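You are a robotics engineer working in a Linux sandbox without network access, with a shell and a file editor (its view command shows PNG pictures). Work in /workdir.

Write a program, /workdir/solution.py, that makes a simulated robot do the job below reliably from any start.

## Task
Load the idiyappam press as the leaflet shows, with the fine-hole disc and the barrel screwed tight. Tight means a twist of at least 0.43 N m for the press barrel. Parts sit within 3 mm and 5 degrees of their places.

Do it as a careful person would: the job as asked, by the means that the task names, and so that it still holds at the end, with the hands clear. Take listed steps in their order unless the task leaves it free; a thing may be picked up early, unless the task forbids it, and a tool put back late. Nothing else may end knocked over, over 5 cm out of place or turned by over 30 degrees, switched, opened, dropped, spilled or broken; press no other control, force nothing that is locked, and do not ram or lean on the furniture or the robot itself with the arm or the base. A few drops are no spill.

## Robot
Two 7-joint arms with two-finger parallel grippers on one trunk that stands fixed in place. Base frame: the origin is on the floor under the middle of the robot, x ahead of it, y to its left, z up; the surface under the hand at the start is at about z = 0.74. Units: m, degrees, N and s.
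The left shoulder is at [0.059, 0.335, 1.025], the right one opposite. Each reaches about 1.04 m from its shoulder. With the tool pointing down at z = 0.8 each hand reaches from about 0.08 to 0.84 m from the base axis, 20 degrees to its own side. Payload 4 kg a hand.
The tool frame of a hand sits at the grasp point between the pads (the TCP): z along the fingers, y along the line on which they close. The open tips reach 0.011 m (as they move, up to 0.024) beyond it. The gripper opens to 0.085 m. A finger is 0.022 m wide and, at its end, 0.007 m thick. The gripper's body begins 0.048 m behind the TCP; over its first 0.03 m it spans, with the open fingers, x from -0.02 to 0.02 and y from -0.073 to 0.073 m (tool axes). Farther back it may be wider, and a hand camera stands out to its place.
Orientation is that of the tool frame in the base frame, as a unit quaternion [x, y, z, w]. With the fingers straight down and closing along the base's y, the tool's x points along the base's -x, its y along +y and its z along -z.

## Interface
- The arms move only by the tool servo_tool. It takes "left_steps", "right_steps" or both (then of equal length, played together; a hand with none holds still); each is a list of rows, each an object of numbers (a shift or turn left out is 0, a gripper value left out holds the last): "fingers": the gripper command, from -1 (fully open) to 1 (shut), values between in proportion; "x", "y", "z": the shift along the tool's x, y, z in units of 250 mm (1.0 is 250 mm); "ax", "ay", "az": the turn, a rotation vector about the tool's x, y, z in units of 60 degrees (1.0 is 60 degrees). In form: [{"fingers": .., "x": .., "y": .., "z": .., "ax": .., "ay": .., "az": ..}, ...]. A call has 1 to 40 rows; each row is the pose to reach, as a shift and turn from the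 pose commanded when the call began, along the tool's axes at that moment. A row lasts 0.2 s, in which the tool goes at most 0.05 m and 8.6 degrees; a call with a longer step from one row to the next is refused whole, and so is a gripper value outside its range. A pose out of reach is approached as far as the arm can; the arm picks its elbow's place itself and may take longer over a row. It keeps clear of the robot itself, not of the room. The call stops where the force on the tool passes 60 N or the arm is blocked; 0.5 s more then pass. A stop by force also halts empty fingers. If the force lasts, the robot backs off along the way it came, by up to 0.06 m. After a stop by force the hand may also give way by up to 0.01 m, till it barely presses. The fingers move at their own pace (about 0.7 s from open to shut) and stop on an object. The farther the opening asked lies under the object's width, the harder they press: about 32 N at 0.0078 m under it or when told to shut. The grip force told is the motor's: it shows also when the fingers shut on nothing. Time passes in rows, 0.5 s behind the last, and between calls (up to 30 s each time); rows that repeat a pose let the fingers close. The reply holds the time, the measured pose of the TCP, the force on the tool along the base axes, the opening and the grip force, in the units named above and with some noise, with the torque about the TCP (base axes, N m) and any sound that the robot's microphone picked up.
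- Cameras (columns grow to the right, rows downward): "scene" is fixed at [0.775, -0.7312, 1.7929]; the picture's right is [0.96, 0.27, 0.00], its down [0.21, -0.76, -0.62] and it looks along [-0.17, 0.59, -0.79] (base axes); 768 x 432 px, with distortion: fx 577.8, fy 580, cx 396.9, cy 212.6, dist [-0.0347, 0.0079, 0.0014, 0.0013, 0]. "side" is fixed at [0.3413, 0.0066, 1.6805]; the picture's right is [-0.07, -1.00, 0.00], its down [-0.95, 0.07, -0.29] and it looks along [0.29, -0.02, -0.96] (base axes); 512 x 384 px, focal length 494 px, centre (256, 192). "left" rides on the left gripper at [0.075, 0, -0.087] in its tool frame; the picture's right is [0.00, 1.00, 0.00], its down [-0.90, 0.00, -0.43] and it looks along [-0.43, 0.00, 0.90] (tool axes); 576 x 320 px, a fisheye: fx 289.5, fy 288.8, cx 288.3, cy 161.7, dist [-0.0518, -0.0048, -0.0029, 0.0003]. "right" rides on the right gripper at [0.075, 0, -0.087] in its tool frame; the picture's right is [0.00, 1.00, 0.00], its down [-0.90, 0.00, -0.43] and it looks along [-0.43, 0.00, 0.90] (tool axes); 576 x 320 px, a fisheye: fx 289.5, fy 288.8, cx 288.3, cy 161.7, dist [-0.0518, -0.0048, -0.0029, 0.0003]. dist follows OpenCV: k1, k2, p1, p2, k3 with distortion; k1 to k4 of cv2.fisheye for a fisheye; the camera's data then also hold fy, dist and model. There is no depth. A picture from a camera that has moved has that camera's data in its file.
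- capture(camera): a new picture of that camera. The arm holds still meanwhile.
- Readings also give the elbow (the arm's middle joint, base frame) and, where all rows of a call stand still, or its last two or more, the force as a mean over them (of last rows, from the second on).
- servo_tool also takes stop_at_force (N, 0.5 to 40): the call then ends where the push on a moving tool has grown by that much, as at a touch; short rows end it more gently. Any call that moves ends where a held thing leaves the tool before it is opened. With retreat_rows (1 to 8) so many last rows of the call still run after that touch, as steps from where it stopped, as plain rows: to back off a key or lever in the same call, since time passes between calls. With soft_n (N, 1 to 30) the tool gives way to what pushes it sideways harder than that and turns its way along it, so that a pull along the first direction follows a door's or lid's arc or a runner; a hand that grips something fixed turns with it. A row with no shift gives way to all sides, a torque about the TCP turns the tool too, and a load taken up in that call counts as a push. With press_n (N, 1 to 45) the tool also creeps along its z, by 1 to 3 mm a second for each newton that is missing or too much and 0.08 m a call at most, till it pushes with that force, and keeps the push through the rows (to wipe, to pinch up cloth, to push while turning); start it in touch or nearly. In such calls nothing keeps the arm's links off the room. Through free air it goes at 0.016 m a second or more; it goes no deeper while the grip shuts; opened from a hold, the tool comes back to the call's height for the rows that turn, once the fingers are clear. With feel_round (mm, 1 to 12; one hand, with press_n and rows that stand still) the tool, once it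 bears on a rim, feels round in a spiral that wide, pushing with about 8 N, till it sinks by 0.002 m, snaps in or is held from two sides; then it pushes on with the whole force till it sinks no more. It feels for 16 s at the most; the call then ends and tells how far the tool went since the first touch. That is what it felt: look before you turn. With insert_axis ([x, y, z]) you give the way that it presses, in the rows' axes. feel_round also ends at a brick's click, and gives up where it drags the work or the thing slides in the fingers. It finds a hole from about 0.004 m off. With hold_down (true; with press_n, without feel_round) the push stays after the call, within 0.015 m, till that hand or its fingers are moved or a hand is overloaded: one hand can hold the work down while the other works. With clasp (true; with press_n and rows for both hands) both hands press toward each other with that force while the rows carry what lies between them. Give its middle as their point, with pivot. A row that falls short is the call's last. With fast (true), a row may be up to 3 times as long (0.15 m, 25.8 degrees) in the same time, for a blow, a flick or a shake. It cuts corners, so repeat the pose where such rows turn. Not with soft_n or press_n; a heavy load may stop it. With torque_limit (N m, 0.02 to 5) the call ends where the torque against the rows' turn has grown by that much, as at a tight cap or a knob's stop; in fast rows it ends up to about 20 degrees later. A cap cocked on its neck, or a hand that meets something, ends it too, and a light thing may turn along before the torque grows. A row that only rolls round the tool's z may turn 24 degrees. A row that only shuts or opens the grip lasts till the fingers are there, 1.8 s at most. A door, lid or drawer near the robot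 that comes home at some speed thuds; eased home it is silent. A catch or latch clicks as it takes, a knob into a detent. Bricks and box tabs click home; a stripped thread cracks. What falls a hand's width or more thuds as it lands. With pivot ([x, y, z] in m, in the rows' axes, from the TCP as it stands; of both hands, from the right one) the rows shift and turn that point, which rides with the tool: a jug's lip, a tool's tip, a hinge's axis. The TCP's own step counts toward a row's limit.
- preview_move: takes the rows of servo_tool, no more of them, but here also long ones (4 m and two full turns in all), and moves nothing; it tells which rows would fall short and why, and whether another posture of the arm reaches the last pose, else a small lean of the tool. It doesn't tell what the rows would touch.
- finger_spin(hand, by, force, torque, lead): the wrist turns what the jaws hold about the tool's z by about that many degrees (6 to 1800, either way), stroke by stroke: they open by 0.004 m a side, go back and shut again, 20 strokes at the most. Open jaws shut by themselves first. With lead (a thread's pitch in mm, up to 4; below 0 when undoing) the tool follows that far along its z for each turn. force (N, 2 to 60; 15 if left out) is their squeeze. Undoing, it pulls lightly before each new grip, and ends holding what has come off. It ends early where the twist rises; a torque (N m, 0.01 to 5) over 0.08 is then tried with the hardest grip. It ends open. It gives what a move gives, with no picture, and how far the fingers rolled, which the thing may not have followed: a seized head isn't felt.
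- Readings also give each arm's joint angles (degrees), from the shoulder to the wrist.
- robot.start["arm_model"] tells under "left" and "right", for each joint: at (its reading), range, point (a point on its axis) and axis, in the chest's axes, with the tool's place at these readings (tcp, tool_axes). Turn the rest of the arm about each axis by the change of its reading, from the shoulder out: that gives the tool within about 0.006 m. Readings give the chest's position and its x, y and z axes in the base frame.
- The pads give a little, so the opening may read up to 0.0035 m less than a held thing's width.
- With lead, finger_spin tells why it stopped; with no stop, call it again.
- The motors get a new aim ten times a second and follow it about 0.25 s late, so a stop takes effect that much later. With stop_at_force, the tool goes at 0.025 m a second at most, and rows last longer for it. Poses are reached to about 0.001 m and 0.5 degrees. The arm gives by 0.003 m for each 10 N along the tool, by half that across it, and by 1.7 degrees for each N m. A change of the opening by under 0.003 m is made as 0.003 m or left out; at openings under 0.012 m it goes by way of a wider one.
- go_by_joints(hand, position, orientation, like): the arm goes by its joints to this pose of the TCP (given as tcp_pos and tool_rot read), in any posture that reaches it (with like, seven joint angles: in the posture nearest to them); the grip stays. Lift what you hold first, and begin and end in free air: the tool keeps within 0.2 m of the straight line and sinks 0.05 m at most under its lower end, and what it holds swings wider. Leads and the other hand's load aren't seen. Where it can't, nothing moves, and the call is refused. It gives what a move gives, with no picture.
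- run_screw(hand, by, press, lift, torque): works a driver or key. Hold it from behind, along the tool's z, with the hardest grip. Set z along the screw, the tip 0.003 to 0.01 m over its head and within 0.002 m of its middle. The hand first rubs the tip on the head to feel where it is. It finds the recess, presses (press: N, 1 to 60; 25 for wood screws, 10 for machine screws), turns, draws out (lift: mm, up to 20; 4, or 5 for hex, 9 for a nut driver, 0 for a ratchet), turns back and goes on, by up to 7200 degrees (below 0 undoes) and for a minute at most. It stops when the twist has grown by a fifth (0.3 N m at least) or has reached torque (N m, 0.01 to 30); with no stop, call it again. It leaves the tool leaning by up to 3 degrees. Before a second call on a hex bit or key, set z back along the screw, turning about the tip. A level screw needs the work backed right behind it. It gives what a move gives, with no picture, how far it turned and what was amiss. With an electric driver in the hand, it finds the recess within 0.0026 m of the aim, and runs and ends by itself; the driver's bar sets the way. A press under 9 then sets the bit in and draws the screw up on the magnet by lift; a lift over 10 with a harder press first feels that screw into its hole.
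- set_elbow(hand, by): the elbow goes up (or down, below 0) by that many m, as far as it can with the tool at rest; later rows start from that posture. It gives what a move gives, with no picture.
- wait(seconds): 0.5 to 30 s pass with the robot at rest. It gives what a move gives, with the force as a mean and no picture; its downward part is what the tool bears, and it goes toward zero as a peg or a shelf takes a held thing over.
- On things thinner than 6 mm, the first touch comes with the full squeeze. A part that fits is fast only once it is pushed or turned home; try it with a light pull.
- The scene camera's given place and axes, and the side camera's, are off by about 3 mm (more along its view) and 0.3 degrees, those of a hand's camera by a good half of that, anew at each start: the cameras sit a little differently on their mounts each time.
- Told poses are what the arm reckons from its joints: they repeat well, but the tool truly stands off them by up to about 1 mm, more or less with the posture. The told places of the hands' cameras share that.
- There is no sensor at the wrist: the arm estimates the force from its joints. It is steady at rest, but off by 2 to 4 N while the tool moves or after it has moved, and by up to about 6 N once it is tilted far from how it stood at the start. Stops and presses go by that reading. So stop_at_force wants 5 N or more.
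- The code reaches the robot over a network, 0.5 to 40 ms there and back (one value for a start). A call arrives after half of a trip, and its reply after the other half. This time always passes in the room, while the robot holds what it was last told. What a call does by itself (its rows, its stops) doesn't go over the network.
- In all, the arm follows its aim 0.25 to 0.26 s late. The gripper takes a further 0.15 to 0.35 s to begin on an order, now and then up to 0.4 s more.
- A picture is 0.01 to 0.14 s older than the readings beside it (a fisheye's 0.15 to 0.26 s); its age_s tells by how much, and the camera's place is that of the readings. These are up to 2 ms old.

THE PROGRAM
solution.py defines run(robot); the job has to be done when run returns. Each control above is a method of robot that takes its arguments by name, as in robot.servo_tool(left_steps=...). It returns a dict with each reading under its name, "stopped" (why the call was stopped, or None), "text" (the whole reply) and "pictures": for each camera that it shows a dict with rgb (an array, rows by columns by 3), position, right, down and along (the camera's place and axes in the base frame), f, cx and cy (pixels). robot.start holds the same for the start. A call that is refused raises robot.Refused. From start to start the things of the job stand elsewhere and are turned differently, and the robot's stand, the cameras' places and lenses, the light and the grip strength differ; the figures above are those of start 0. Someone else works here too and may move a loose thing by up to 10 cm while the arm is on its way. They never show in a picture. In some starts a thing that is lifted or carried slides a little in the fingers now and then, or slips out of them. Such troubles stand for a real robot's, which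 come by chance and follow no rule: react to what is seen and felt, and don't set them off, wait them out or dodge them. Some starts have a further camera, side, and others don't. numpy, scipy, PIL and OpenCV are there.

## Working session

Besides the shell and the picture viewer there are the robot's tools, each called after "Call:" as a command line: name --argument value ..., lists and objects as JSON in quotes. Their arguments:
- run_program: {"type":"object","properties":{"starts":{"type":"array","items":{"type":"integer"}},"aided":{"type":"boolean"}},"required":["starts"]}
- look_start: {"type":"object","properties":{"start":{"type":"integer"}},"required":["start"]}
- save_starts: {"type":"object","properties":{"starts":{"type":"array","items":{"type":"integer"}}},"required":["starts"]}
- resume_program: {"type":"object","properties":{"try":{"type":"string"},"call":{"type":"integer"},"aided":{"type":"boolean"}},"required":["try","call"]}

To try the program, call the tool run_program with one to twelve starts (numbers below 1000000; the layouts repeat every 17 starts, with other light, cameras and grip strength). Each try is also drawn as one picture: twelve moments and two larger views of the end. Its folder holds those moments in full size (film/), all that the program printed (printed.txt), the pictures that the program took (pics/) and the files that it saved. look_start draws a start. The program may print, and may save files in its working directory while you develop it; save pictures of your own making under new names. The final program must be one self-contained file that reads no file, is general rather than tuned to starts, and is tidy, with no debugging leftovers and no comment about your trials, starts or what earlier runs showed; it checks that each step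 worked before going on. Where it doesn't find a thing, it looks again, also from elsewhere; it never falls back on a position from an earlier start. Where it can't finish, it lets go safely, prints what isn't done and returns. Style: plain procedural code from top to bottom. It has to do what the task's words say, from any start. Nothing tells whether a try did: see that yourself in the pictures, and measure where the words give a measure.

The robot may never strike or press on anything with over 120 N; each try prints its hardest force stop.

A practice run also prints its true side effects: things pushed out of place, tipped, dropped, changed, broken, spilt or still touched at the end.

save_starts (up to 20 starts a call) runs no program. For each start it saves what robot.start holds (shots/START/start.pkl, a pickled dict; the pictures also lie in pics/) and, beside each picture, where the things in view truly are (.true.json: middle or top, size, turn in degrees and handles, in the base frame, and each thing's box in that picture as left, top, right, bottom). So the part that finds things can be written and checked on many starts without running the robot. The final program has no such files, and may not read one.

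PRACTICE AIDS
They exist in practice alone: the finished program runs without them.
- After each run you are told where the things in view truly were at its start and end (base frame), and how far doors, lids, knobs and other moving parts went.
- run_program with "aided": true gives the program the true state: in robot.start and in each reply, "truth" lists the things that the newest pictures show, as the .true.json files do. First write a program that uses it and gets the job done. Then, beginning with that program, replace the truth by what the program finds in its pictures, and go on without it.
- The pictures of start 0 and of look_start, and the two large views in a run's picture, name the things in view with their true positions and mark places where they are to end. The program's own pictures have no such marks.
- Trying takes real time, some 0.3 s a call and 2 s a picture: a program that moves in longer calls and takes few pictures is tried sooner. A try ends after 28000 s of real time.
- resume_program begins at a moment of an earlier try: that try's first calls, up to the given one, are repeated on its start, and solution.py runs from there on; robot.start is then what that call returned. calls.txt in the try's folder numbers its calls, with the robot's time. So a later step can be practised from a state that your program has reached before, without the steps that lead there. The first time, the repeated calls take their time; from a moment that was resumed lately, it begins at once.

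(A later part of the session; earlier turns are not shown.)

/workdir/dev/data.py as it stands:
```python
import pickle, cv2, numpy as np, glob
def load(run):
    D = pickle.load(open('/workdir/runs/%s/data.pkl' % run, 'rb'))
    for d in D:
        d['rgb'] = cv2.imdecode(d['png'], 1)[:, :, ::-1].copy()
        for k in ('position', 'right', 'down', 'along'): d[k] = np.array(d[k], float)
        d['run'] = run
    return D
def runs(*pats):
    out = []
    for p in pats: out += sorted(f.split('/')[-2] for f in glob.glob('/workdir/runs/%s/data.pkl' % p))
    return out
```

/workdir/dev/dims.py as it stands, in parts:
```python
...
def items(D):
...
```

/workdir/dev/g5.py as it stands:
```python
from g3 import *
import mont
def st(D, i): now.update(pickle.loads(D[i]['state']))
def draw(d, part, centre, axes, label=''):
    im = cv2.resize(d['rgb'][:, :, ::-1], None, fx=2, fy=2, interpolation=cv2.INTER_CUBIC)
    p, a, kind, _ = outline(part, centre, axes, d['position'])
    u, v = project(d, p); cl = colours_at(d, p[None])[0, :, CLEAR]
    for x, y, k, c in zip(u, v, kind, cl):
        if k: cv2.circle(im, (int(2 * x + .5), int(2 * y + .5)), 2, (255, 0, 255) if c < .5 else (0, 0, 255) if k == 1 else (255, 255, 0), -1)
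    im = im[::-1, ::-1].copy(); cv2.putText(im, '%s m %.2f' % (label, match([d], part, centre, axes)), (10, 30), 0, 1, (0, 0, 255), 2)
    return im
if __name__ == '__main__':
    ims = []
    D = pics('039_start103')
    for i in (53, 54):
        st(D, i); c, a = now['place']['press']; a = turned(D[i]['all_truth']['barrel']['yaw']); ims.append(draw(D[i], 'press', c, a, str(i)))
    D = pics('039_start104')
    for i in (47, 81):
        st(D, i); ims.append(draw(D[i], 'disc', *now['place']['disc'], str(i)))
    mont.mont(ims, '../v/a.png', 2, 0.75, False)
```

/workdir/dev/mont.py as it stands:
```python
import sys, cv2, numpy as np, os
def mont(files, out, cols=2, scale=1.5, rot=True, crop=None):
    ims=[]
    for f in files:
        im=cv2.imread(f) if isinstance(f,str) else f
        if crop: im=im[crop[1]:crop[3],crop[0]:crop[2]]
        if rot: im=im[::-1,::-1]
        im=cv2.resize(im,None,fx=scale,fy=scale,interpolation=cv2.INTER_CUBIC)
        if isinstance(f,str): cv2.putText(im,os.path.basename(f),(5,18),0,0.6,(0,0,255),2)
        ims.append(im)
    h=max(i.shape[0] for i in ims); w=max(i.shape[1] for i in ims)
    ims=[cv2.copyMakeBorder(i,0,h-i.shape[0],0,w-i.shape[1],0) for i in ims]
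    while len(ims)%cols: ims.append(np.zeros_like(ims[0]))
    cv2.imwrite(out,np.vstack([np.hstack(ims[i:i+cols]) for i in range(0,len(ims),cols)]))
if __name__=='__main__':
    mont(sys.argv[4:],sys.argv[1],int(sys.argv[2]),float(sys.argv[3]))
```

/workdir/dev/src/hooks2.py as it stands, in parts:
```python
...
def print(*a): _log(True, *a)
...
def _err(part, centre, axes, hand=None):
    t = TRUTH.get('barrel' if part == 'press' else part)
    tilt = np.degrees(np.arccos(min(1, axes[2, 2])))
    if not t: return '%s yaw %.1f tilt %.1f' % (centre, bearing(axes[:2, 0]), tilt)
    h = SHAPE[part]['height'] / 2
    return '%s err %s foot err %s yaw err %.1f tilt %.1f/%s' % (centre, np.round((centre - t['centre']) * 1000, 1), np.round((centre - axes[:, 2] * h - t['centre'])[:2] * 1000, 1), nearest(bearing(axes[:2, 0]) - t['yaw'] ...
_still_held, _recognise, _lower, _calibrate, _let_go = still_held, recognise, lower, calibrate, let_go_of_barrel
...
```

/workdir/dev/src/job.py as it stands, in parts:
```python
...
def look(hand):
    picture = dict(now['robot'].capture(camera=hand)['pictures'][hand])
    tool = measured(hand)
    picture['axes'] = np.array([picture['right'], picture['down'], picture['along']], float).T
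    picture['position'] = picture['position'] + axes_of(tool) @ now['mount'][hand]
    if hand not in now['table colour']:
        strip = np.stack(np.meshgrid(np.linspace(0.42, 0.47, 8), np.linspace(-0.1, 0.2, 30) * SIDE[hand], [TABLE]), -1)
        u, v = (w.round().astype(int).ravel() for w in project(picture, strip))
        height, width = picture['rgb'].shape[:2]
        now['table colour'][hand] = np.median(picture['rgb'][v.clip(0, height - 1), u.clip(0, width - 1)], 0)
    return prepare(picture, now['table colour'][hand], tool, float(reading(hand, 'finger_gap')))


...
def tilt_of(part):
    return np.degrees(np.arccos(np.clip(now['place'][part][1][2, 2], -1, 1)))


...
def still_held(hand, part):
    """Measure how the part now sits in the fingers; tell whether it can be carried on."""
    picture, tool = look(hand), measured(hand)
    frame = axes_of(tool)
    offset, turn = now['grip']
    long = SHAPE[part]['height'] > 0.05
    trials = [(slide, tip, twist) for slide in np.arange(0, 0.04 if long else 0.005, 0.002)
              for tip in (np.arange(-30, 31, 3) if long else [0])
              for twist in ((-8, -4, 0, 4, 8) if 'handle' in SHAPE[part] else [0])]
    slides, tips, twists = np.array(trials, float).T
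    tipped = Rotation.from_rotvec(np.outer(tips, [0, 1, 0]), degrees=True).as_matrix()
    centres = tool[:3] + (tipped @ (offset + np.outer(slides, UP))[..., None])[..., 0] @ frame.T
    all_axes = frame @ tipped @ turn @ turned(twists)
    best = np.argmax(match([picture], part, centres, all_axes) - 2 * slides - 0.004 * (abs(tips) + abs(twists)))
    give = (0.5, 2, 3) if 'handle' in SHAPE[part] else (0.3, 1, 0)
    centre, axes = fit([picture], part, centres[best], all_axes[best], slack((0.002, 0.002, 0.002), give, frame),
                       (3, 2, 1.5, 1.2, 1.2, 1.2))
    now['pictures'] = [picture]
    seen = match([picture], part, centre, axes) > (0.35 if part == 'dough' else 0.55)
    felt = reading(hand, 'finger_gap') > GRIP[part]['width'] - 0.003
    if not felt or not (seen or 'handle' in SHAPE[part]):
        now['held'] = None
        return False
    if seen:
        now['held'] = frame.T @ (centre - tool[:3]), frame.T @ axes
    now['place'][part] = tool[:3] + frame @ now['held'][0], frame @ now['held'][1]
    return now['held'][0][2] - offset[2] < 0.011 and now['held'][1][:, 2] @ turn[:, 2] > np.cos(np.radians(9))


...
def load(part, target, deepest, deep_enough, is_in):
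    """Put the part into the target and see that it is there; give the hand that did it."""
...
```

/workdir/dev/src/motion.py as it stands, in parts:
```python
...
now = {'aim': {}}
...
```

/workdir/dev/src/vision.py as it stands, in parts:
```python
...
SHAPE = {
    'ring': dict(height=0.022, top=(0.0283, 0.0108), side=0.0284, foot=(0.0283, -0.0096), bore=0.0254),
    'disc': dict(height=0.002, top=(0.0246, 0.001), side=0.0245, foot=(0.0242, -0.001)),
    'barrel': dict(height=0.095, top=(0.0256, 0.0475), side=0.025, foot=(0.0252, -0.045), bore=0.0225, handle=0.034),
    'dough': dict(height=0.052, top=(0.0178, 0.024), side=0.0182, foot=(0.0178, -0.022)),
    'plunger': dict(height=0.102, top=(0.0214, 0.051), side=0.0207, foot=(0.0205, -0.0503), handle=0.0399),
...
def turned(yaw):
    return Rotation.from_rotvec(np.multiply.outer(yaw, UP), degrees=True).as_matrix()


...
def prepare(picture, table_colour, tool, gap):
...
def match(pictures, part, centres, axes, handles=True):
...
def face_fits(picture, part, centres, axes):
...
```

```bash
cd /workdir/runs/055_start183; grep -nE "^(HELD|SEEN|UNSEEN|LOWERED|LOST|STANDS|CALIB)|call [0-9]+ (hunt|put_down)" full.txt | awk -F: '$1>0' | grep -E "barrel|ring|CALIB" | cut -c1-190 | sed -n 1,100p | tail -85
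```

```text
83:CALIBRATE left [ 0.3361 -0.0858 -1.5251] [ 0.4494 -0.0025  0.751 ] err [-1.6  0.5  0. ] foot err [-1.6  0.5] yaw err 0.0 tilt 0.0/0
121:SEEN 33 ring 0.012 [ 0.4488 -0.0033  0.751 ] err [-2.2 -0.3  0. ] foot err [-2.2 -0.3] yaw err 0.0 tilt 0.0/0 m 1.00 bring_over<insert<load<load_disc
132:SEEN 34 ring 0.015 [ 0.4495 -0.0024  0.748 ] err [-1.5  0.6 -3. ] foot err [-1.5  0.6] yaw err 0.0 tilt 0.0/0 m 1.00 find<disc_is_in<load<load_disc
135:SEEN 35 barrel 0.015 [0.7079 0.2017 0.7911] err [-1.1  0.7  0.1] foot err [-1.1  0.7] yaw err -0.5 tilt 0.0/0 m 0.93 find<pick<load<load_barrel
139:SEEN 36 barrel 0.008 [0.7077 0.2027 0.7893] err [-1.3  1.7 -1.7] foot err [-1.3  1.7] yaw err -0.5 tilt 0.0/0 m 0.93 pick<load<load_barrel
144:HELD 37 barrel True [0.7061 0.2032 0.7907] err [-0.9  1.2 -0.3] foot err [-0.7  1.3] yaw err 0.2 tilt 0.2/0 m 0.89 off [-0.4  1.4 29.3]
149:HELD 38 barrel False [0.706  0.2032 0.7908] err [-1.   1.2 -0.2] foot err [-0.9  1.2] yaw err 0.2 tilt 0.1/0 m 0.95 off [-1.1  1.1 52.3]
150: 133.7 call 116 put_down left barrel from load<load_barrel
156:LOWERED barrel 0.7431
159: 142.2 call 123 hunt left barrel from load<load_barrel
161:PIC 39 call 125 hunt<load<load_barrel
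163:PIC 40 call 127 hunt<load<load_barrel
164:SEEN 40 barrel 0.14 [0.7073 0.2038 0.7853] err [ 1.3  0.8 -5.7] foot err [1.3 0.8] yaw err 0.4 tilt 0.0/0 m 0.95 hunt<load<load_barrel
167:SEEN 41 barrel 0.015 [0.7056 0.2037 0.7917] err [-0.4  0.7  0.7] foot err [-0.4  0.7] yaw err 0.1 tilt 0.0/0 m 0.93 find<pick<load<load_barrel
171:SEEN 42 barrel 0.008 [0.7055 0.2039 0.7904] err [-0.5  0.9 -0.6] foot err [-0.5  0.9] yaw err 0.1 tilt 0.0/0 m 0.94 pick<load<load_barrel
176:HELD 43 barrel True [0.7041 0.2046 0.7907] err [-0.9  0.6 -0.3] foot err [-0.8  0.6] yaw err 0.5 tilt 0.2/0 m 0.91 off [ 0.   1.4 30.5]
179:HELD 44 barrel True [0.704  0.2046 0.8114] err [-1.   0.6 -0.6] foot err [-0.9  0.6] yaw err 0.4 tilt 0.1/0 m 0.91 off [ 0.   1.4 30.3]
182:HELD 45 barrel True [0.6949 0.1786 0.8112] err [-1.1  0.6 -0.8] foot err [-1.   0.6] yaw err 0.0 tilt 0.2/0 m 0.91 off [ 0.   1.4 30.4]
187:HELD 46 barrel False [0.6864 0.1519 0.7993] err [-6.6 -9.1  7.3] foot err [ -9.  -12.6] yaw err -2.0 tilt 5.2/1 m 0.65 off [ 0.6  0.5 44.9]
188: 167.8 call 144 put_down left barrel from load<load_barrel
192:HELD 47 barrel True [0.6879 0.1562 0.8087] err [-2.1 -1.8  1.7] foot err [1.2 4.2] yaw err 2.2 tilt 8.3/5 m 0.79 off [-7.8  1.4 49.9]
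195:HELD 48 barrel True [0.6984 0.183  0.8129] err [-2.6 -2.   2.9] foot err [-2.5 -2. ] yaw err 1.9 tilt 0.1/3 m 0.79 off [-7.7  1.5 49.6]
198:LOST 49 barrel gap 0.0387 {'centre': [0.706, 0.197, 0.791], 'tilt': 0}
201: 177.9 call 153 hunt left barrel from load<load_barrel
203:PIC 50 call 155 hunt<load<load_barrel
205:PIC 51 call 157 hunt<load<load_barrel
206:SEEN 51 barrel 0.14 [0.7062 0.1985 0.7866] err [ 0.2  1.5 -4.4] foot err [0.2 1.5] yaw err 0.0 tilt 0.0/0 m 0.95 hunt<load<load_barrel
209:SEEN 52 barrel 0.015 [0.7043 0.1984 0.7893] err [-1.7  1.4 -1.7] foot err [-1.7  1.4] yaw err -0.0 tilt 0.0/0 m 0.94 find<pick<load<load_barrel
213:SEEN 53 barrel 0.008 [0.7042 0.1983 0.7904] err [-1.8  1.3 -0.6] foot err [-1.8  1.3] yaw err -0.0 tilt 0.0/0 m 0.95 pick<load<load_barrel
218:HELD 54 barrel True [0.7034 0.1991 0.7905] err [-0.6  1.1 -0.5] foot err [-0.4  1.2] yaw err 0.4 tilt 0.3/0 m 0.91 off [-0.8  0.9 30.7]
221:HELD 55 barrel True [0.7023 0.1987 0.8119] err [-0.7  0.7 -1.1] foot err [-0.6  0.8] yaw err 0.2 tilt 0.2/0 m 0.90 off [-0.6  1.3 30.7]
224:HELD 56 barrel True [0.6927 0.1736 0.8111] err [-1.3  0.6 -0.9] foot err [-0.9  0.8] yaw err -0.1 tilt 0.6/0 m 0.91 off [-0.2  1.3 30.5]
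229:HELD 57 barrel False [0.6858 0.1516 0.7918] err [-1.2  0.6  0.8] foot err [-1.1  0.8] yaw err 0.3 tilt 0.3/0 m 0.95 off [-3.5  1.2 51.9]
230: 204.7 call 174 put_down left barrel from load<load_barrel
234:HELD 58 barrel True [0.6859 0.1518 0.8106] err [-1.1  0.8 -0.4] foot err [-1.2  0.9] yaw err 0.5 tilt 0.2/0 m 0.95 off [-3.9  1.3 52.4]
237:HELD 59 barrel True [0.6951 0.1746 0.8112] err [-0.9  0.6 -0.8] foot err [-0.9  0.7] yaw err 0.6 tilt 0.1/0 m 0.95 off [-3.8  1.2 52.6]
240:HELD 60 barrel True [0.7041 0.1981 0.8117] err [-0.9  0.1 -0.3] foot err [-0.9  0.1] yaw err 0.5 tilt 0.1/0 m 0.95 off [-3.7  1.3 52.8]
243:LOWERED barrel 0.7434
246: 216.9 call 185 hunt left barrel from load<load_barrel
248:PIC 61 call 187 hunt<load<load_barrel
250:PIC 62 call 189 hunt<load<load_barrel
251:SEEN 62 barrel 0.14 [0.7052 0.1988 0.7886] err [ 0.2  0.8 -2.4] foot err [0.2 0.8] yaw err 0.7 tilt 0.0/0 m 0.97 hunt<load<load_barrel
254:SEEN 63 barrel 0.015 [0.704  0.1985 0.7905] err [-1.   0.5 -0.5] foot err [-1.   0.5] yaw err 0.3 tilt 0.0/0 m 0.95 find<pick<load<load_barrel
258:SEEN 64 barrel 0.008 [0.704  0.1985 0.7909] err [-1.   0.5 -0.1] foot err [-1.   0.5] yaw err 0.3 tilt 0.0/0 m 0.95 pick<load<load_barrel
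263:HELD 65 barrel True [0.703  0.1991 0.7905] err [-1.   1.1 -0.5] foot err [-0.9  1.2] yaw err -0.3 tilt 0.2/0 m 0.93 off [-0.5  1.  31.2]
266:HELD 66 barrel True [0.7029 0.1989 0.8113] err [-1.1  0.9 -0.7] foot err [-0.9  0.9] yaw err -0.5 tilt 0.2/0 m 0.94 off [-0.7  1.  31.1]
269:HELD 67 barrel True [0.6939 0.1737 0.812 ] err [-1.1  0.7 -1. ] foot err [-0.9  0.7] yaw err 0.1 tilt 0.3/0 m 0.92 off [-0.5  1.3 30.9]
272:HELD 68 barrel True [0.685  0.149  0.8111] err [-1.   1.  -0.9] foot err [-0.8  1. ] yaw err -0.2 tilt 0.2/0 m 0.92 off [-0.6  1.2 31. ]
275:HELD 69 barrel True [0.6755 0.124  0.8111] err [-0.5  1.  -0.9] foot err [-0.4  1. ] yaw err 0.2 tilt 0.1/0 m 0.93 off [-0.5  1.2 31.2]
278:HELD 70 barrel True [0.6661 0.095  0.8044] err [-4.9 -8.   6.4] foot err [ -7.1 -14. ] yaw err -2.9 tilt 7.8/3 m 0.61 off [ 3.7  0.4 39.3]
281:HELD 71 barrel True [0.6571 0.0738 0.8118] err [-4.9 -9.2  5.8] foot err [-4.9 -9.6] yaw err -3.2 tilt 0.5/4 m 0.59 off [ 4.4  0.2 38.8]
284:HELD 72 barrel True [0.6298 0.0743 0.8112] err [-5.2 -9.7  5.2] foot err [-5.  -9.8] yaw err -2.6 tilt 0.2/4 m 0.61 off [ 4.1  0.5 39.5]
287:HELD 73 barrel True [0.603  0.0733 0.8122] err [-5.  -8.7  5.2] foot err [-4.9 -8.6] yaw err -2.5 tilt 0.3/4 m 0.62 off [ 3.9  0.2 39.2]
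290:HELD 74 barrel True [0.5747 0.0732 0.8112] err [-5.3 -8.8  5.2] foot err [-5.2 -8.8] yaw err -2.9 tilt 0.1/4 m 0.59 off [ 3.9  0.2 39.2]
293:HELD 75 barrel True [0.5473 0.0714 0.8116] err [-5.7 -8.6  5.6] foot err [-5.6 -8.6] yaw err -2.5 tilt 0.1/4 m 0.62 off [ 3.9  0.2 39.2]
296:HELD 76 barrel True [0.5191 0.0712 0.8115] err [-5.9 -8.8  5.5] foot err [-5.8 -8.8] yaw err -2.9 tilt 0.1/4 m 0.60 off [ 4.   0.5 39.1]
299:HELD 77 barrel True [0.492  0.0708 0.8112] err [-6.  -9.2  5.2] foot err [-6.  -9.3] yaw err -2.3 tilt 0.1/4 m 0.63 off [ 4.   0.5 39.1]
302:HELD 78 barrel True [0.4918 0.0707 0.8168] err [-6.2 -9.3  4.8] foot err [-6.2 -9.4] yaw err -2.3 tilt 0.1/4 m 0.60 off [ 4.   0.5 39.1]
305:HELD 79 barrel True [0.477  0.0442 0.8175] err [-6.  -8.8  5.5] foot err [-6.  -8.9] yaw err -2.5 tilt 0.1/4 m 0.61 off [ 4.   0.5 39.1]
306:SEEN 79 ring 0.012 [ 0.4494 -0.003   0.751 ] err [-1.6 -0.   0. ] foot err [-1.6 -0. ] yaw err 0.0 tilt 0.0/0 m 1.00 bring_over<insert<load<load_barrel
311:LOWERED barrel 0.7671
313:HELD 80 barrel False [ 0.4487 -0.0055  0.8155] err [ -6.3 -10.5   5.5] foot err [ -7.9 -13.2] yaw err -3.3 tilt 3.8/4 m 0.66 off [ 5.5  0.2 38. ]
318:LOWERED barrel 0.7673
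320:HELD 81 barrel False [ 0.4494 -0.0055  0.8164] err [ -6.6 -11.5   6.4] foot err [ -8.5 -14.5] yaw err -3.8 tilt 4.2/4 m 0.65 off [ 6.4  0.4 37.2]
325:LOWERED barrel 0.7671
327:HELD 82 barrel False [ 0.4484 -0.0051  0.8169] err [ -7.6 -12.1   6.9] foot err [ -9.2 -14.9] yaw err -3.5 tilt 4.0/5 m 0.63 off [ 7.5  0.2 36.3]
332:LOWERED barrel 0.7674
334:HELD 83 barrel False [ 0.447  -0.0047  0.8152] err [ -7.  -11.7   5.2] foot err [ -8.9 -14.3] yaw err -4.4 tilt 3.9/4 m 0.71 off [ 6.8  0.6 38.5]
339:LOWERED barrel 0.7674
341:HELD 84 barrel False [ 0.4475 -0.0053  0.815 ] err [ -6.5 -10.3   6. ] foot err [ -8.1 -12.9] yaw err -4.7 tilt 3.7/4 m 0.72 off [ 6.3  0.4 38.8]
346:LOWERED barrel 0.7671
348:HELD 85 barrel False [ 0.4486 -0.0053  0.8156] err [ -6.4 -10.3   6.6] foot err [ -7.8 -12.9] yaw err -3.9 tilt 3.6/4 m 0.65 off [ 5.8  0.1 37.9]
353:LOWERED barrel 0.7673
355:HELD 86 barrel False [ 0.4491 -0.0056  0.8159] err [ -5.9 -10.6   5.9] foot err [ -7.7 -13.5] yaw err -3.3 tilt 4.1/4 m 0.66 off [ 5.4  0.2 37.8]
359:HELD 87 barrel True [0.4925 0.0708 0.8178] err [-5.5 -9.2  5.8] foot err [-5.3 -9.2] yaw err -2.9 tilt 0.2/4 m 0.61 off [ 4.   0.5 39.1]
362:HELD 88 barrel True [0.4932 0.071  0.812 ] err [-5.8 -9.   5. ] foot err [-5.6 -9. ] yaw err -2.9 tilt 0.2/4 m 0.57 off [ 4.   0.5 39.1]
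365:HELD 89 barrel True [0.4931 0.071  0.812 ] err [-5.9 -9.   5. ] foot err [-5.7 -9. ] yaw err -2.9 tilt 0.2/4 m 0.57 off [ 4.   0.5 39.1]
368:HELD 90 barrel True [0.4927 0.0706 0.8117] err [-5.3 -9.4  4.7] foot err [-5.1 -9.4] yaw err -2.9 tilt 0.2/4 m 0.61 off [ 4.   0.5 39.1]
371:HELD 91 barrel True [0.4921 0.0713 0.8171] err [-5.9 -8.7  5.1] foot err [-5.7 -8.7] yaw err -2.9 tilt 0.2/4 m 0.58 off [ 4.   0.5 39.1]
374:HELD 92 barrel True [0.4764 0.0435 0.8184] err [-6.6 -9.5  6.4] foot err [ -6.7 -10. ] yaw err -3.1 tilt 0.7/4 m 0.59 off [ 5.3  0.3 38.1]
375:SEEN 92 ring 0.012 [ 0.4492 -0.0026  0.751 ] err [-1.8  0.4  0. ] foot err [-1.8  0.4] yaw err 0.0 tilt 0.0/0 m 1.00 bring_over<insert<load<load_barrel
380:LOWERED barrel 0.7683
382:HELD 93 barrel False [ 0.4481 -0.0052  0.8174] err [ -7.9 -13.2   7.4] foot err [ -9.9 -16.4] yaw err -4.3 tilt 4.5/5 m 0.65 off [ 8.3  0.2 36.1]
387:LOWERED barrel 0.7682
389:HELD 94 barrel False [ 0.449  -0.0055  0.8174] err [ -8.  -13.5   7.4] foot err [-10.3 -17.3] yaw err -4.4 tilt 5.4/5 m 0.67 off [ 8.8  0.5 35.9]
```

```bash
cd /workdir/dev; cat g3.py; cat g11.py | head -40; ls ../runs | wc -l; du -sh ../runs; df -h /workdir | tail -1
```

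```text
import data, numpy as np, cv2, pickle, sys
exec(open('src/motion.py').read()); exec(open('src/vision.py').read()); exec(open('src/job.py').read())
np.set_printoptions(suppress=True, precision=4, linewidth=200)
def pics(run):
    D = data.load(run)
    for d in D:
        d['axes'] = np.array([d['right'], d['down'], d['along']], float).T
        prepare(d, d['T'], d['pose'], d['gap'])
    return D
if __name__ == '__main__':
    import mont
    ims = []
    for s in (1, 2, 5, 8, 12, 14):
        D = pics('035_start%d' % s)
        now['bare'] = b = bare_places(D[:4], 0.04)
        print(s, len(b), work_spot())
        for k in (0, 1):
            im = D[k]['rgb'][:, :, ::-1].copy()
            u, v = project(D[k], np.c_[b, np.full(len(b), TABLE)])
            for x, y in zip(u, v): cv2.circle(im, (int(x), int(y)), 2, (0, 0, 255), -1)
            ims.append(im[::-1, ::-1].copy())
    mont.mont(ims, '../v/bare.png', 4, 0.7, False)
from g5 import *
import re,glob
for run in sys.argv[1:]:
    D = None
    for l in open('/workdir/runs/%s/full.txt' % run):
        m = re.match(r'(UN)?SEEN (\d+) (barrel|plunger) ([\d.]+) .*tilt ([\d.]+)/(\d+) m ([-\d.]+)', l)
        if not m or not 45 < int(m.group(6)) < 135: continue
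        D = D or pics(run)
        i, part, reach = int(m.group(2)), m.group(3), float(m.group(4))
        st(D, i)
        if reach > 0.05: P = D[i-1:i+1]; ways = stances(part)
        else:
            P = D[i:i+1] if reach > 0.01 else D[i-1:i+1]; ways = None
            if part in last: now['place'][part] = last[part]
        ok = recognise(P, part, reach, ways)
        c, a = now['place'][part]; t = D[i]['all_truth'][part]
        last = {part: (c, a)}
        print(run, i, part, reach, 'old', 'UN' if m.group(1) else 'ok', m.group(7), 'new', ok, '%.2f' % match(P, part, c, a), np.round((c - t['centre']) * 1000, 1), 'tilt %.0f/%s' % (tilt_of(part), t['tilt']))
215
7.0G	../runs
/dev/vda        252G  8.5G   73G  11% /
```

```bash
cd /workdir/dev; cat g5.py | head -30; cat data.py; cat > g12.py <<'E'
# statistics of logged in-hand estimates
import re, glob, numpy as np, sys
rows = []
for f in sorted(glob.glob('/workdir/runs/0[45][0-9]_start*/full.txt')):
    run = f.split('/')[-2]
    if int(run[:3]) < 47: continue
    for l in open(f):
        m = re.match(r'HELD (\d+) (\w+) (\w+) \[.*?\] err \[(.*?)\] foot err \[(.*?)\] yaw err (\S+) tilt ([\d.]+)/(\d+) m (\S+) off \[(.*?)\]', l)
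        if m:
            rows.append((run, int(m.group(1)), m.group(2), m.group(3) == 'True', np.array(m.group(4).split(), float), np.array(m.group(5).split(), float), float(m.group(9))))
for part in ('barrel', 'plunger', 'dough', 'ring', 'disc'):
    R = [r for r in rows if r[2] == part]
    e = np.array([np.linalg.norm(r[5]) for r in R]); mm = np.array([r[6] for r in R])
    print(part, len(R))
    for lo, hi in ((-1, 0.55), (0.55, 0.65), (0.65, 0.75), (0.75, 0.8), (0.8, 0.85), (0.85, 2)):
        k = (mm > lo) & (mm <= hi)
        if k.any(): print('   m', lo, hi, k.sum(), 'foot err med %.1f max %.1f  >4: %d' % (np.median(e[k]), e[k].max(), (e[k] > 4).sum()))
    if part in ('barrel', 'plunger'):
        bad = {}
        for r, x in zip(R, e):
            if x > 4.5: bad.setdefault(r[0], []).append(r[1])
        print(bad)
E
python g12.py
```

```text
from g3 import *
import mont
def st(D, i): now.update(pickle.loads(D[i]['state']))
def draw(d, part, centre, axes, label=''):
    im = cv2.resize(d['rgb'][:, :, ::-1], None, fx=2, fy=2, interpolation=cv2.INTER_CUBIC)
    p, a, kind, _ = outline(part, centre, axes, d['position'])
    u, v = project(d, p); cl = colours_at(d, p[None])[0, :, CLEAR]
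    for x, y, k, c in zip(u, v, kind, cl):
        if k: cv2.circle(im, (int(2 * x + .5), int(2 * y + .5)), 2, (255, 0, 255) if c < .5 else (0, 0, 255) if k == 1 else (255, 255, 0), -1)
    im = im[::-1, ::-1].copy(); cv2.putText(im, '%s m %.2f' % (label, match([d], part, centre, axes)), (10, 30), 0, 1, (0, 0, 255), 2)
    return im
if __name__ == '__main__':
    ims = []
    D = pics('039_start103')
    for i in (53, 54):
        st(D, i); c, a = now['place']['press']; a = turned(D[i]['all_truth']['barrel']['yaw']); ims.append(draw(D[i], 'press', c, a, str(i)))
    D = pics('039_start104')
    for i in (47, 81):
        st(D, i); ims.append(draw(D[i], 'disc', *now['place']['disc'], str(i)))
    mont.mont(ims, '../v/a.png', 2, 0.75, False)
import pickle, cv2, numpy as np, glob
def load(run):
    D = pickle.load(open('/workdir/runs/%s/data.pkl' % run, 'rb'))
    for d in D:
        d['rgb'] = cv2.imdecode(d['png'], 1)[:, :, ::-1].copy()
        for k in ('position', 'right', 'down', 'along'): d[k] = np.array(d[k], float)
        d['run'] = run
    return D
def runs(*pats):
    out = []
    for p in pats: out += sorted(f.split('/')[-2] for f in glob.glob('/workdir/runs/%s/data.pkl' % p))
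    return out
barrel 1208
   m -1 0.55 4 foot err med 6.3 max 6.3  >4: 4
   m 0.55 0.65 27 foot err med 10.7 max 19.4  >4: 23
   m 0.65 0.75 14 foot err med 13.4 max 20.6  >4: 9
   m 0.75 0.8 14 foot err med 1.2 max 16.0  >4: 2
   m 0.8 0.85 76 foot err med 1.2 max 4.4  >4: 1
   m 0.85 2 1073 foot err med 1.1 max 13.7  >4: 2
{'050_start137': [49, 69], '051_start149': [53], '055_start183': [46, 70, 71, 72, 73, 74, 75, 76, 77, 78, 79, 80, 81, 82, 83, 84, 85, 86, 87, 88, 89, 90, 91, 92, 93, 94, 95, 96, 97, 98, 99, 100, 101, 102, 103]}
plunger 1006
   m 0.55 0.65 10 foot err med 0.8 max 3.4  >4: 0
   m 0.65 0.75 516 foot err med 0.9 max 9.4  >4: 5
   m 0.75 0.8 432 foot err med 0.8 max 5.0  >4: 1
   m 0.8 0.85 32 foot err med 0.7 max 2.2  >4: 0
   m 0.85 2 16 foot err med 1.9 max 15.5  >4: 6
{'050_start141': [86, 88, 89], '050_start145': [84, 85, 86, 87], '052_start160': [94], '055_start188': [80]}
dough 769
   m 0.55 0.65 7 foot err med 1.2 max 1.9  >4: 0
   m 0.65 0.75 56 foot err med 1.1 max 2.8  >4: 0
   m 0.75 0.8 100 foot err med 0.8 max 2.8  >4: 0
   m 0.8 0.85 352 foot err med 0.8 max 3.2  >4: 0
   m 0.85 2 254 foot err med 0.8 max 2.9  >4: 0
ring 521
   m 0.75 0.8 1 foot err med 2.8 max 2.8  >4: 0
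   m 0.8 0.85 4 foot err med 2.3 max 2.8  >4: 0
   m 0.85 2 516 foot err med 1.3 max 4.6  >4: 2
disc 649
   m 0.85 2 649 foot err med 1.1 max 2.7  >4: 0
```

```bash
cd /workdir/dev; cat > g13.py <<'E'
# replay of still_held for barrel / plunger with the current source
from g5 import *
import re, time
pat = re.compile(r'HELD (\d+) (barrel|plunger) (\w+) \[.*?\] err \[(.*?)\] foot err \[(.*?)\] yaw err (\S+) tilt ([\d.]+)/(\d+) m (\S+) off \[(.*?)\]')
def replay(run, only=None, every=1):
    L = [m for m in map(pat.match, open('/workdir/runs/%s/full.txt' % run)) if m]
    if only: L = [m for m in L if int(m.group(1)) in only]
    L = L[::every]
    D = data.load(run); out = []
    for m in L:
        i, part = int(m.group(1)), m.group(2); d = D[i]
        d['axes'] = np.array([d['right'], d['down'], d['along']], float).T
        prepare(d, d['T'], d['pose'], d['gap']); st(D, i)
        G = still_held.__globals__
        G['look'] = lambda hand: d; G['measured'] = lambda hand: d['pose']; G['reading'] = lambda hand, name: d['gap']
        t0 = time.time(); ok = still_held(d['hand'], part); dt = time.time() - t0
        c, a = now['place'][part]; t = d['all_truth'][part]
        e = (c - t['centre']) * 1000
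        out.append((run, i, part, m.group(3), np.array(m.group(4).split(), float), float(m.group(9)), ok, e, match([d], part, c, a), tilt_of(part), t['tilt'], now['held'][0] * 1000 if now['held'] else None, dt))
    return out
def show(r): print(r[0], r[1], r[2], '| old', r[3], r[4], r[5], '| new', r[6], np.round(r[7], 1), '%.2f' % r[8], 'tilt %.1f/%s' % r[9:11], np.round(r[11], 1), '%.2fs' % r[12])
BAD = {'050_start137': [49, 69], '051_start149': [53], '055_start183': [46, 47, 48, 70, 71, 75, 79, 80, 93, 99, 104], '050_start141': [86, 88, 89], '050_start145': [84, 85, 86, 87], '052_start160': [94], '055_start188': [80]}
if __name__ == '__main__':
    for run, only in BAD.items():
        for r in replay(run, only): show(r)
E
python - <<'E'
s=open('/workdir/dev/src/job.py').read()
old=s[s.index("    trials = [(slide, tip, twist)"):s.index("    give = (0.5, 2, 3)")]
new='''    handled = 'handle' in SHAPE[part]
    trials = [(slide, shift, tip, twist) for slide in np.arange(0, 0.04 if long else 0.005, 0.002)
              for shift in ((-0.008, -0.004, 0, 0.004, 0.008) if handled else [0])
              for tip in (np.arange(-30, 31, 3) if long else [0]) for twist in ((-8, -4, 0, 4, 8) if handled else [0])]
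    slides, shifts, tips, twists = np.array(trials, float).T
    tipped = Rotation.from_rotvec(np.outer(tips, [0, 1, 0]), degrees=True).as_matrix()
    centres = tool[:3] + (tipped @ (offset + np.c_[shifts, 0 * shifts, slides])[..., None])[..., 0] @ frame.T
    all_axes = frame @ tipped @ turn @ turned(twists)
    best = np.argmax(match([picture], part, centres, all_axes) - 2 * slides - 8 * abs(shifts) - 0.004 * (abs(tips) + abs(twists)))
'''
s=s.replace(old,new)
open('/workdir/dev/src/job.py','w').write(s)
E
python g13.py
```

```text
050_start137 49 barrel | old True [-2.8 -5.6  1.1] 0.66 | new True [-2.8 -5.6  1.1] 0.66 tilt 6.5/0 [ 4.6 -0.4 28.7] 2.66s
050_start137 69 barrel | old True [-0.8 -3.2  0.9] 0.86 | new True [ 5.2  8.2 -4.3] 0.80 tilt 8.3/0 [-9.6 -0.2 35. ] 2.41s
051_start149 53 barrel | old False [ 5.1  7.1 -3.6] 0.91 | new False [ 5.1  7.1 -3.6] 0.91 tilt 6.0/0 [-5.5  0.2 57.6] 2.69s
055_start183 46 barrel | old False [-6.6 -9.1  7.3] 0.65 | new False [-1.4  1.  -0.4] 0.94 tilt 0.9/1 [-10.6   1.8  52.5] 2.84s
055_start183 47 barrel | old True [-2.1 -1.8  1.7] 0.79 | new True [-1.   0.6 -0.6] 0.95 tilt 5.6/5 [-10.2   1.9  52.4] 2.59s
055_start183 48 barrel | old True [-2.6 -2.   2.9] 0.79 | new True [-1.5  0.1 -0.1] 0.96 tilt 2.6/3 [-10.3   1.8  52.5] 2.36s
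055_start183 70 barrel | old True [-4.9 -8.   6.4] 0.61 | new True [-3.7 -3.8 14.5] 0.26 tilt 0.3/3 [-0.5  1.2 31.2] 2.65s
055_start183 71 barrel | old True [-4.9 -9.2  5.8] 0.59 | new False [-3.8 -6.   3.1] 0.57 tilt 2.6/4 [ 1.4  0.7 42. ] 2.20s
055_start183 75 barrel | old True [-5.7 -8.6  5.6] 0.62 | new False [-1.4  1.3 -0. ] 0.59 tilt 4.9/4 [-6.   1.2 46.2] 2.19s
055_start183 79 barrel | old True [-6.  -8.8  5.5] 0.61 | new False [-1.2  0.9 -0.3] 0.60 tilt 4.9/4 [-5.9  1.2 46.3] 2.38s
055_start183 80 barrel | old False [ -6.3 -10.5   5.5] 0.66 | new False [-5.7 -8.9  3.2] 0.76 tilt 4.4/4 [ 4.2  0.5 40.5] 2.74s
055_start183 93 barrel | old False [ -7.9 -13.2   7.4] 0.65 | new False [ -8.4 -14.    8.3] 0.65 tilt 3.3/5 [ 9.1  0.3 35. ] 2.43s
055_start183 99 barrel | old False [ -7.4 -11.7   6. ] 0.76 | new False [ -7.4 -11.7   6. ] 0.76 tilt 2.6/4 [ 8.7  0.3 40.5] 2.51s
055_start183 104 barrel | old False [-1.3 -2.3  3.6] 0.81 | new False [-0.7  0.3 -0.3] 0.89 tilt 3.7/5 [ 1.2  1.3 52.7] 2.26s
050_start141 86 plunger | old True [-2.3  2.4 -0.7] 0.72 | new True [-2.3  2.4 -0.7] 0.72 tilt 5.1/0 [ 3.1 -0.  34.4] 1.98s
050_start141 88 plunger | old True [-3.4  3.  -0.4] 0.73 | new True [-3.4  3.  -0.4] 0.73 tilt 5.5/0 [ 4.2  0.1 33.7] 1.54s
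050_start141 89 plunger | old True [ 0.   0.5 -1.5] 0.76 | new True [ 0.   0.5 -1.5] 0.76 tilt 6.0/6 [ 0.3  0.6 34.7] 1.67s
050_start145 84 plunger | old False [-6.7  9.6  6.7] 0.89 | new False [-1.3  1.2  0.4] 0.95 tilt 1.5/1 [-7.3  0.6 55.4] 2.07s
050_start145 85 plunger | old True [-4.5  8.1  4. ] 0.91 | new True [-4.5  8.1  4. ] 0.91 tilt 1.2/5 [-0.2  0.5 51. ] 2.61s
050_start145 86 plunger | old True [-5.   7.3  4.2] 0.91 | new True [-5.   7.3  4.2] 0.91 tilt 0.0/3 [-0.1  0.5 51. ] 1.63s
050_start145 87 plunger | old True [-4.1  7.9  4.4] 0.92 | new True [-4.1  7.9  4.4] 0.92 tilt 0.2/3 [-0.3  0.6 51.1] 1.82s
052_start160 94 plunger | old False [ 1.1 -5.6 -5.3] 0.93 | new False [ 0.8 -2.  -2.9] 0.93 tilt 2.4/1 [-0.2  0.7 61. ] 2.40s
055_start188 80 plunger | old False [-2.   3.5 -0.8] 0.94 | new False [-2.   3.5 -0.8] 0.94 tilt 1.3/0 [ 0.7  0.1 55.1] 2.65s
```

```bash
cd /workdir/dev; cat > g14.py <<'E'
from g13 import *
ims = []
for run, i in (('055_start183', 69), ('055_start183', 75), ('050_start137', 49), ('050_start145', 86)):
    r = replay(run, [i])[0]; show(r)
    d = still_held.__globals__['look']('x'); c, a = now['place'][r[2]]
    print('face', face_fits(d, r[2], c, a))
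    ims.append(draw(d, r[2], c, a, '%s %d' % (run, i)))
mont.mont(ims, '../v/a.png', 2, 0.7, False)
E
python g14.py
```

```text
055_start183 69 barrel | old True [-0.5  1.  -0.9] 0.93 | new True [-0.5  1.  -0.9] 0.93 tilt 0.1/0 [-0.5  1.2 31.2] 3.29s
face 1.0
055_start183 75 barrel | old True [-5.7 -8.6  5.6] 0.62 | new False [-1.4  1.3 -0. ] 0.59 tilt 4.9/4 [-6.   1.2 46.2] 2.39s
face 1.0
050_start137 49 barrel | old True [-2.8 -5.6  1.1] 0.66 | new True [-2.8 -5.6  1.1] 0.66 tilt 6.5/0 [ 4.6 -0.4 28.7] 3.45s
face 0.9901108
050_start145 86 plunger | old True [-5.   7.3  4.2] 0.91 | new True [-5.   7.3  4.2] 0.91 tilt 0.0/3 [-0.1  0.5 51. ] 1.80s
face 1.0
```

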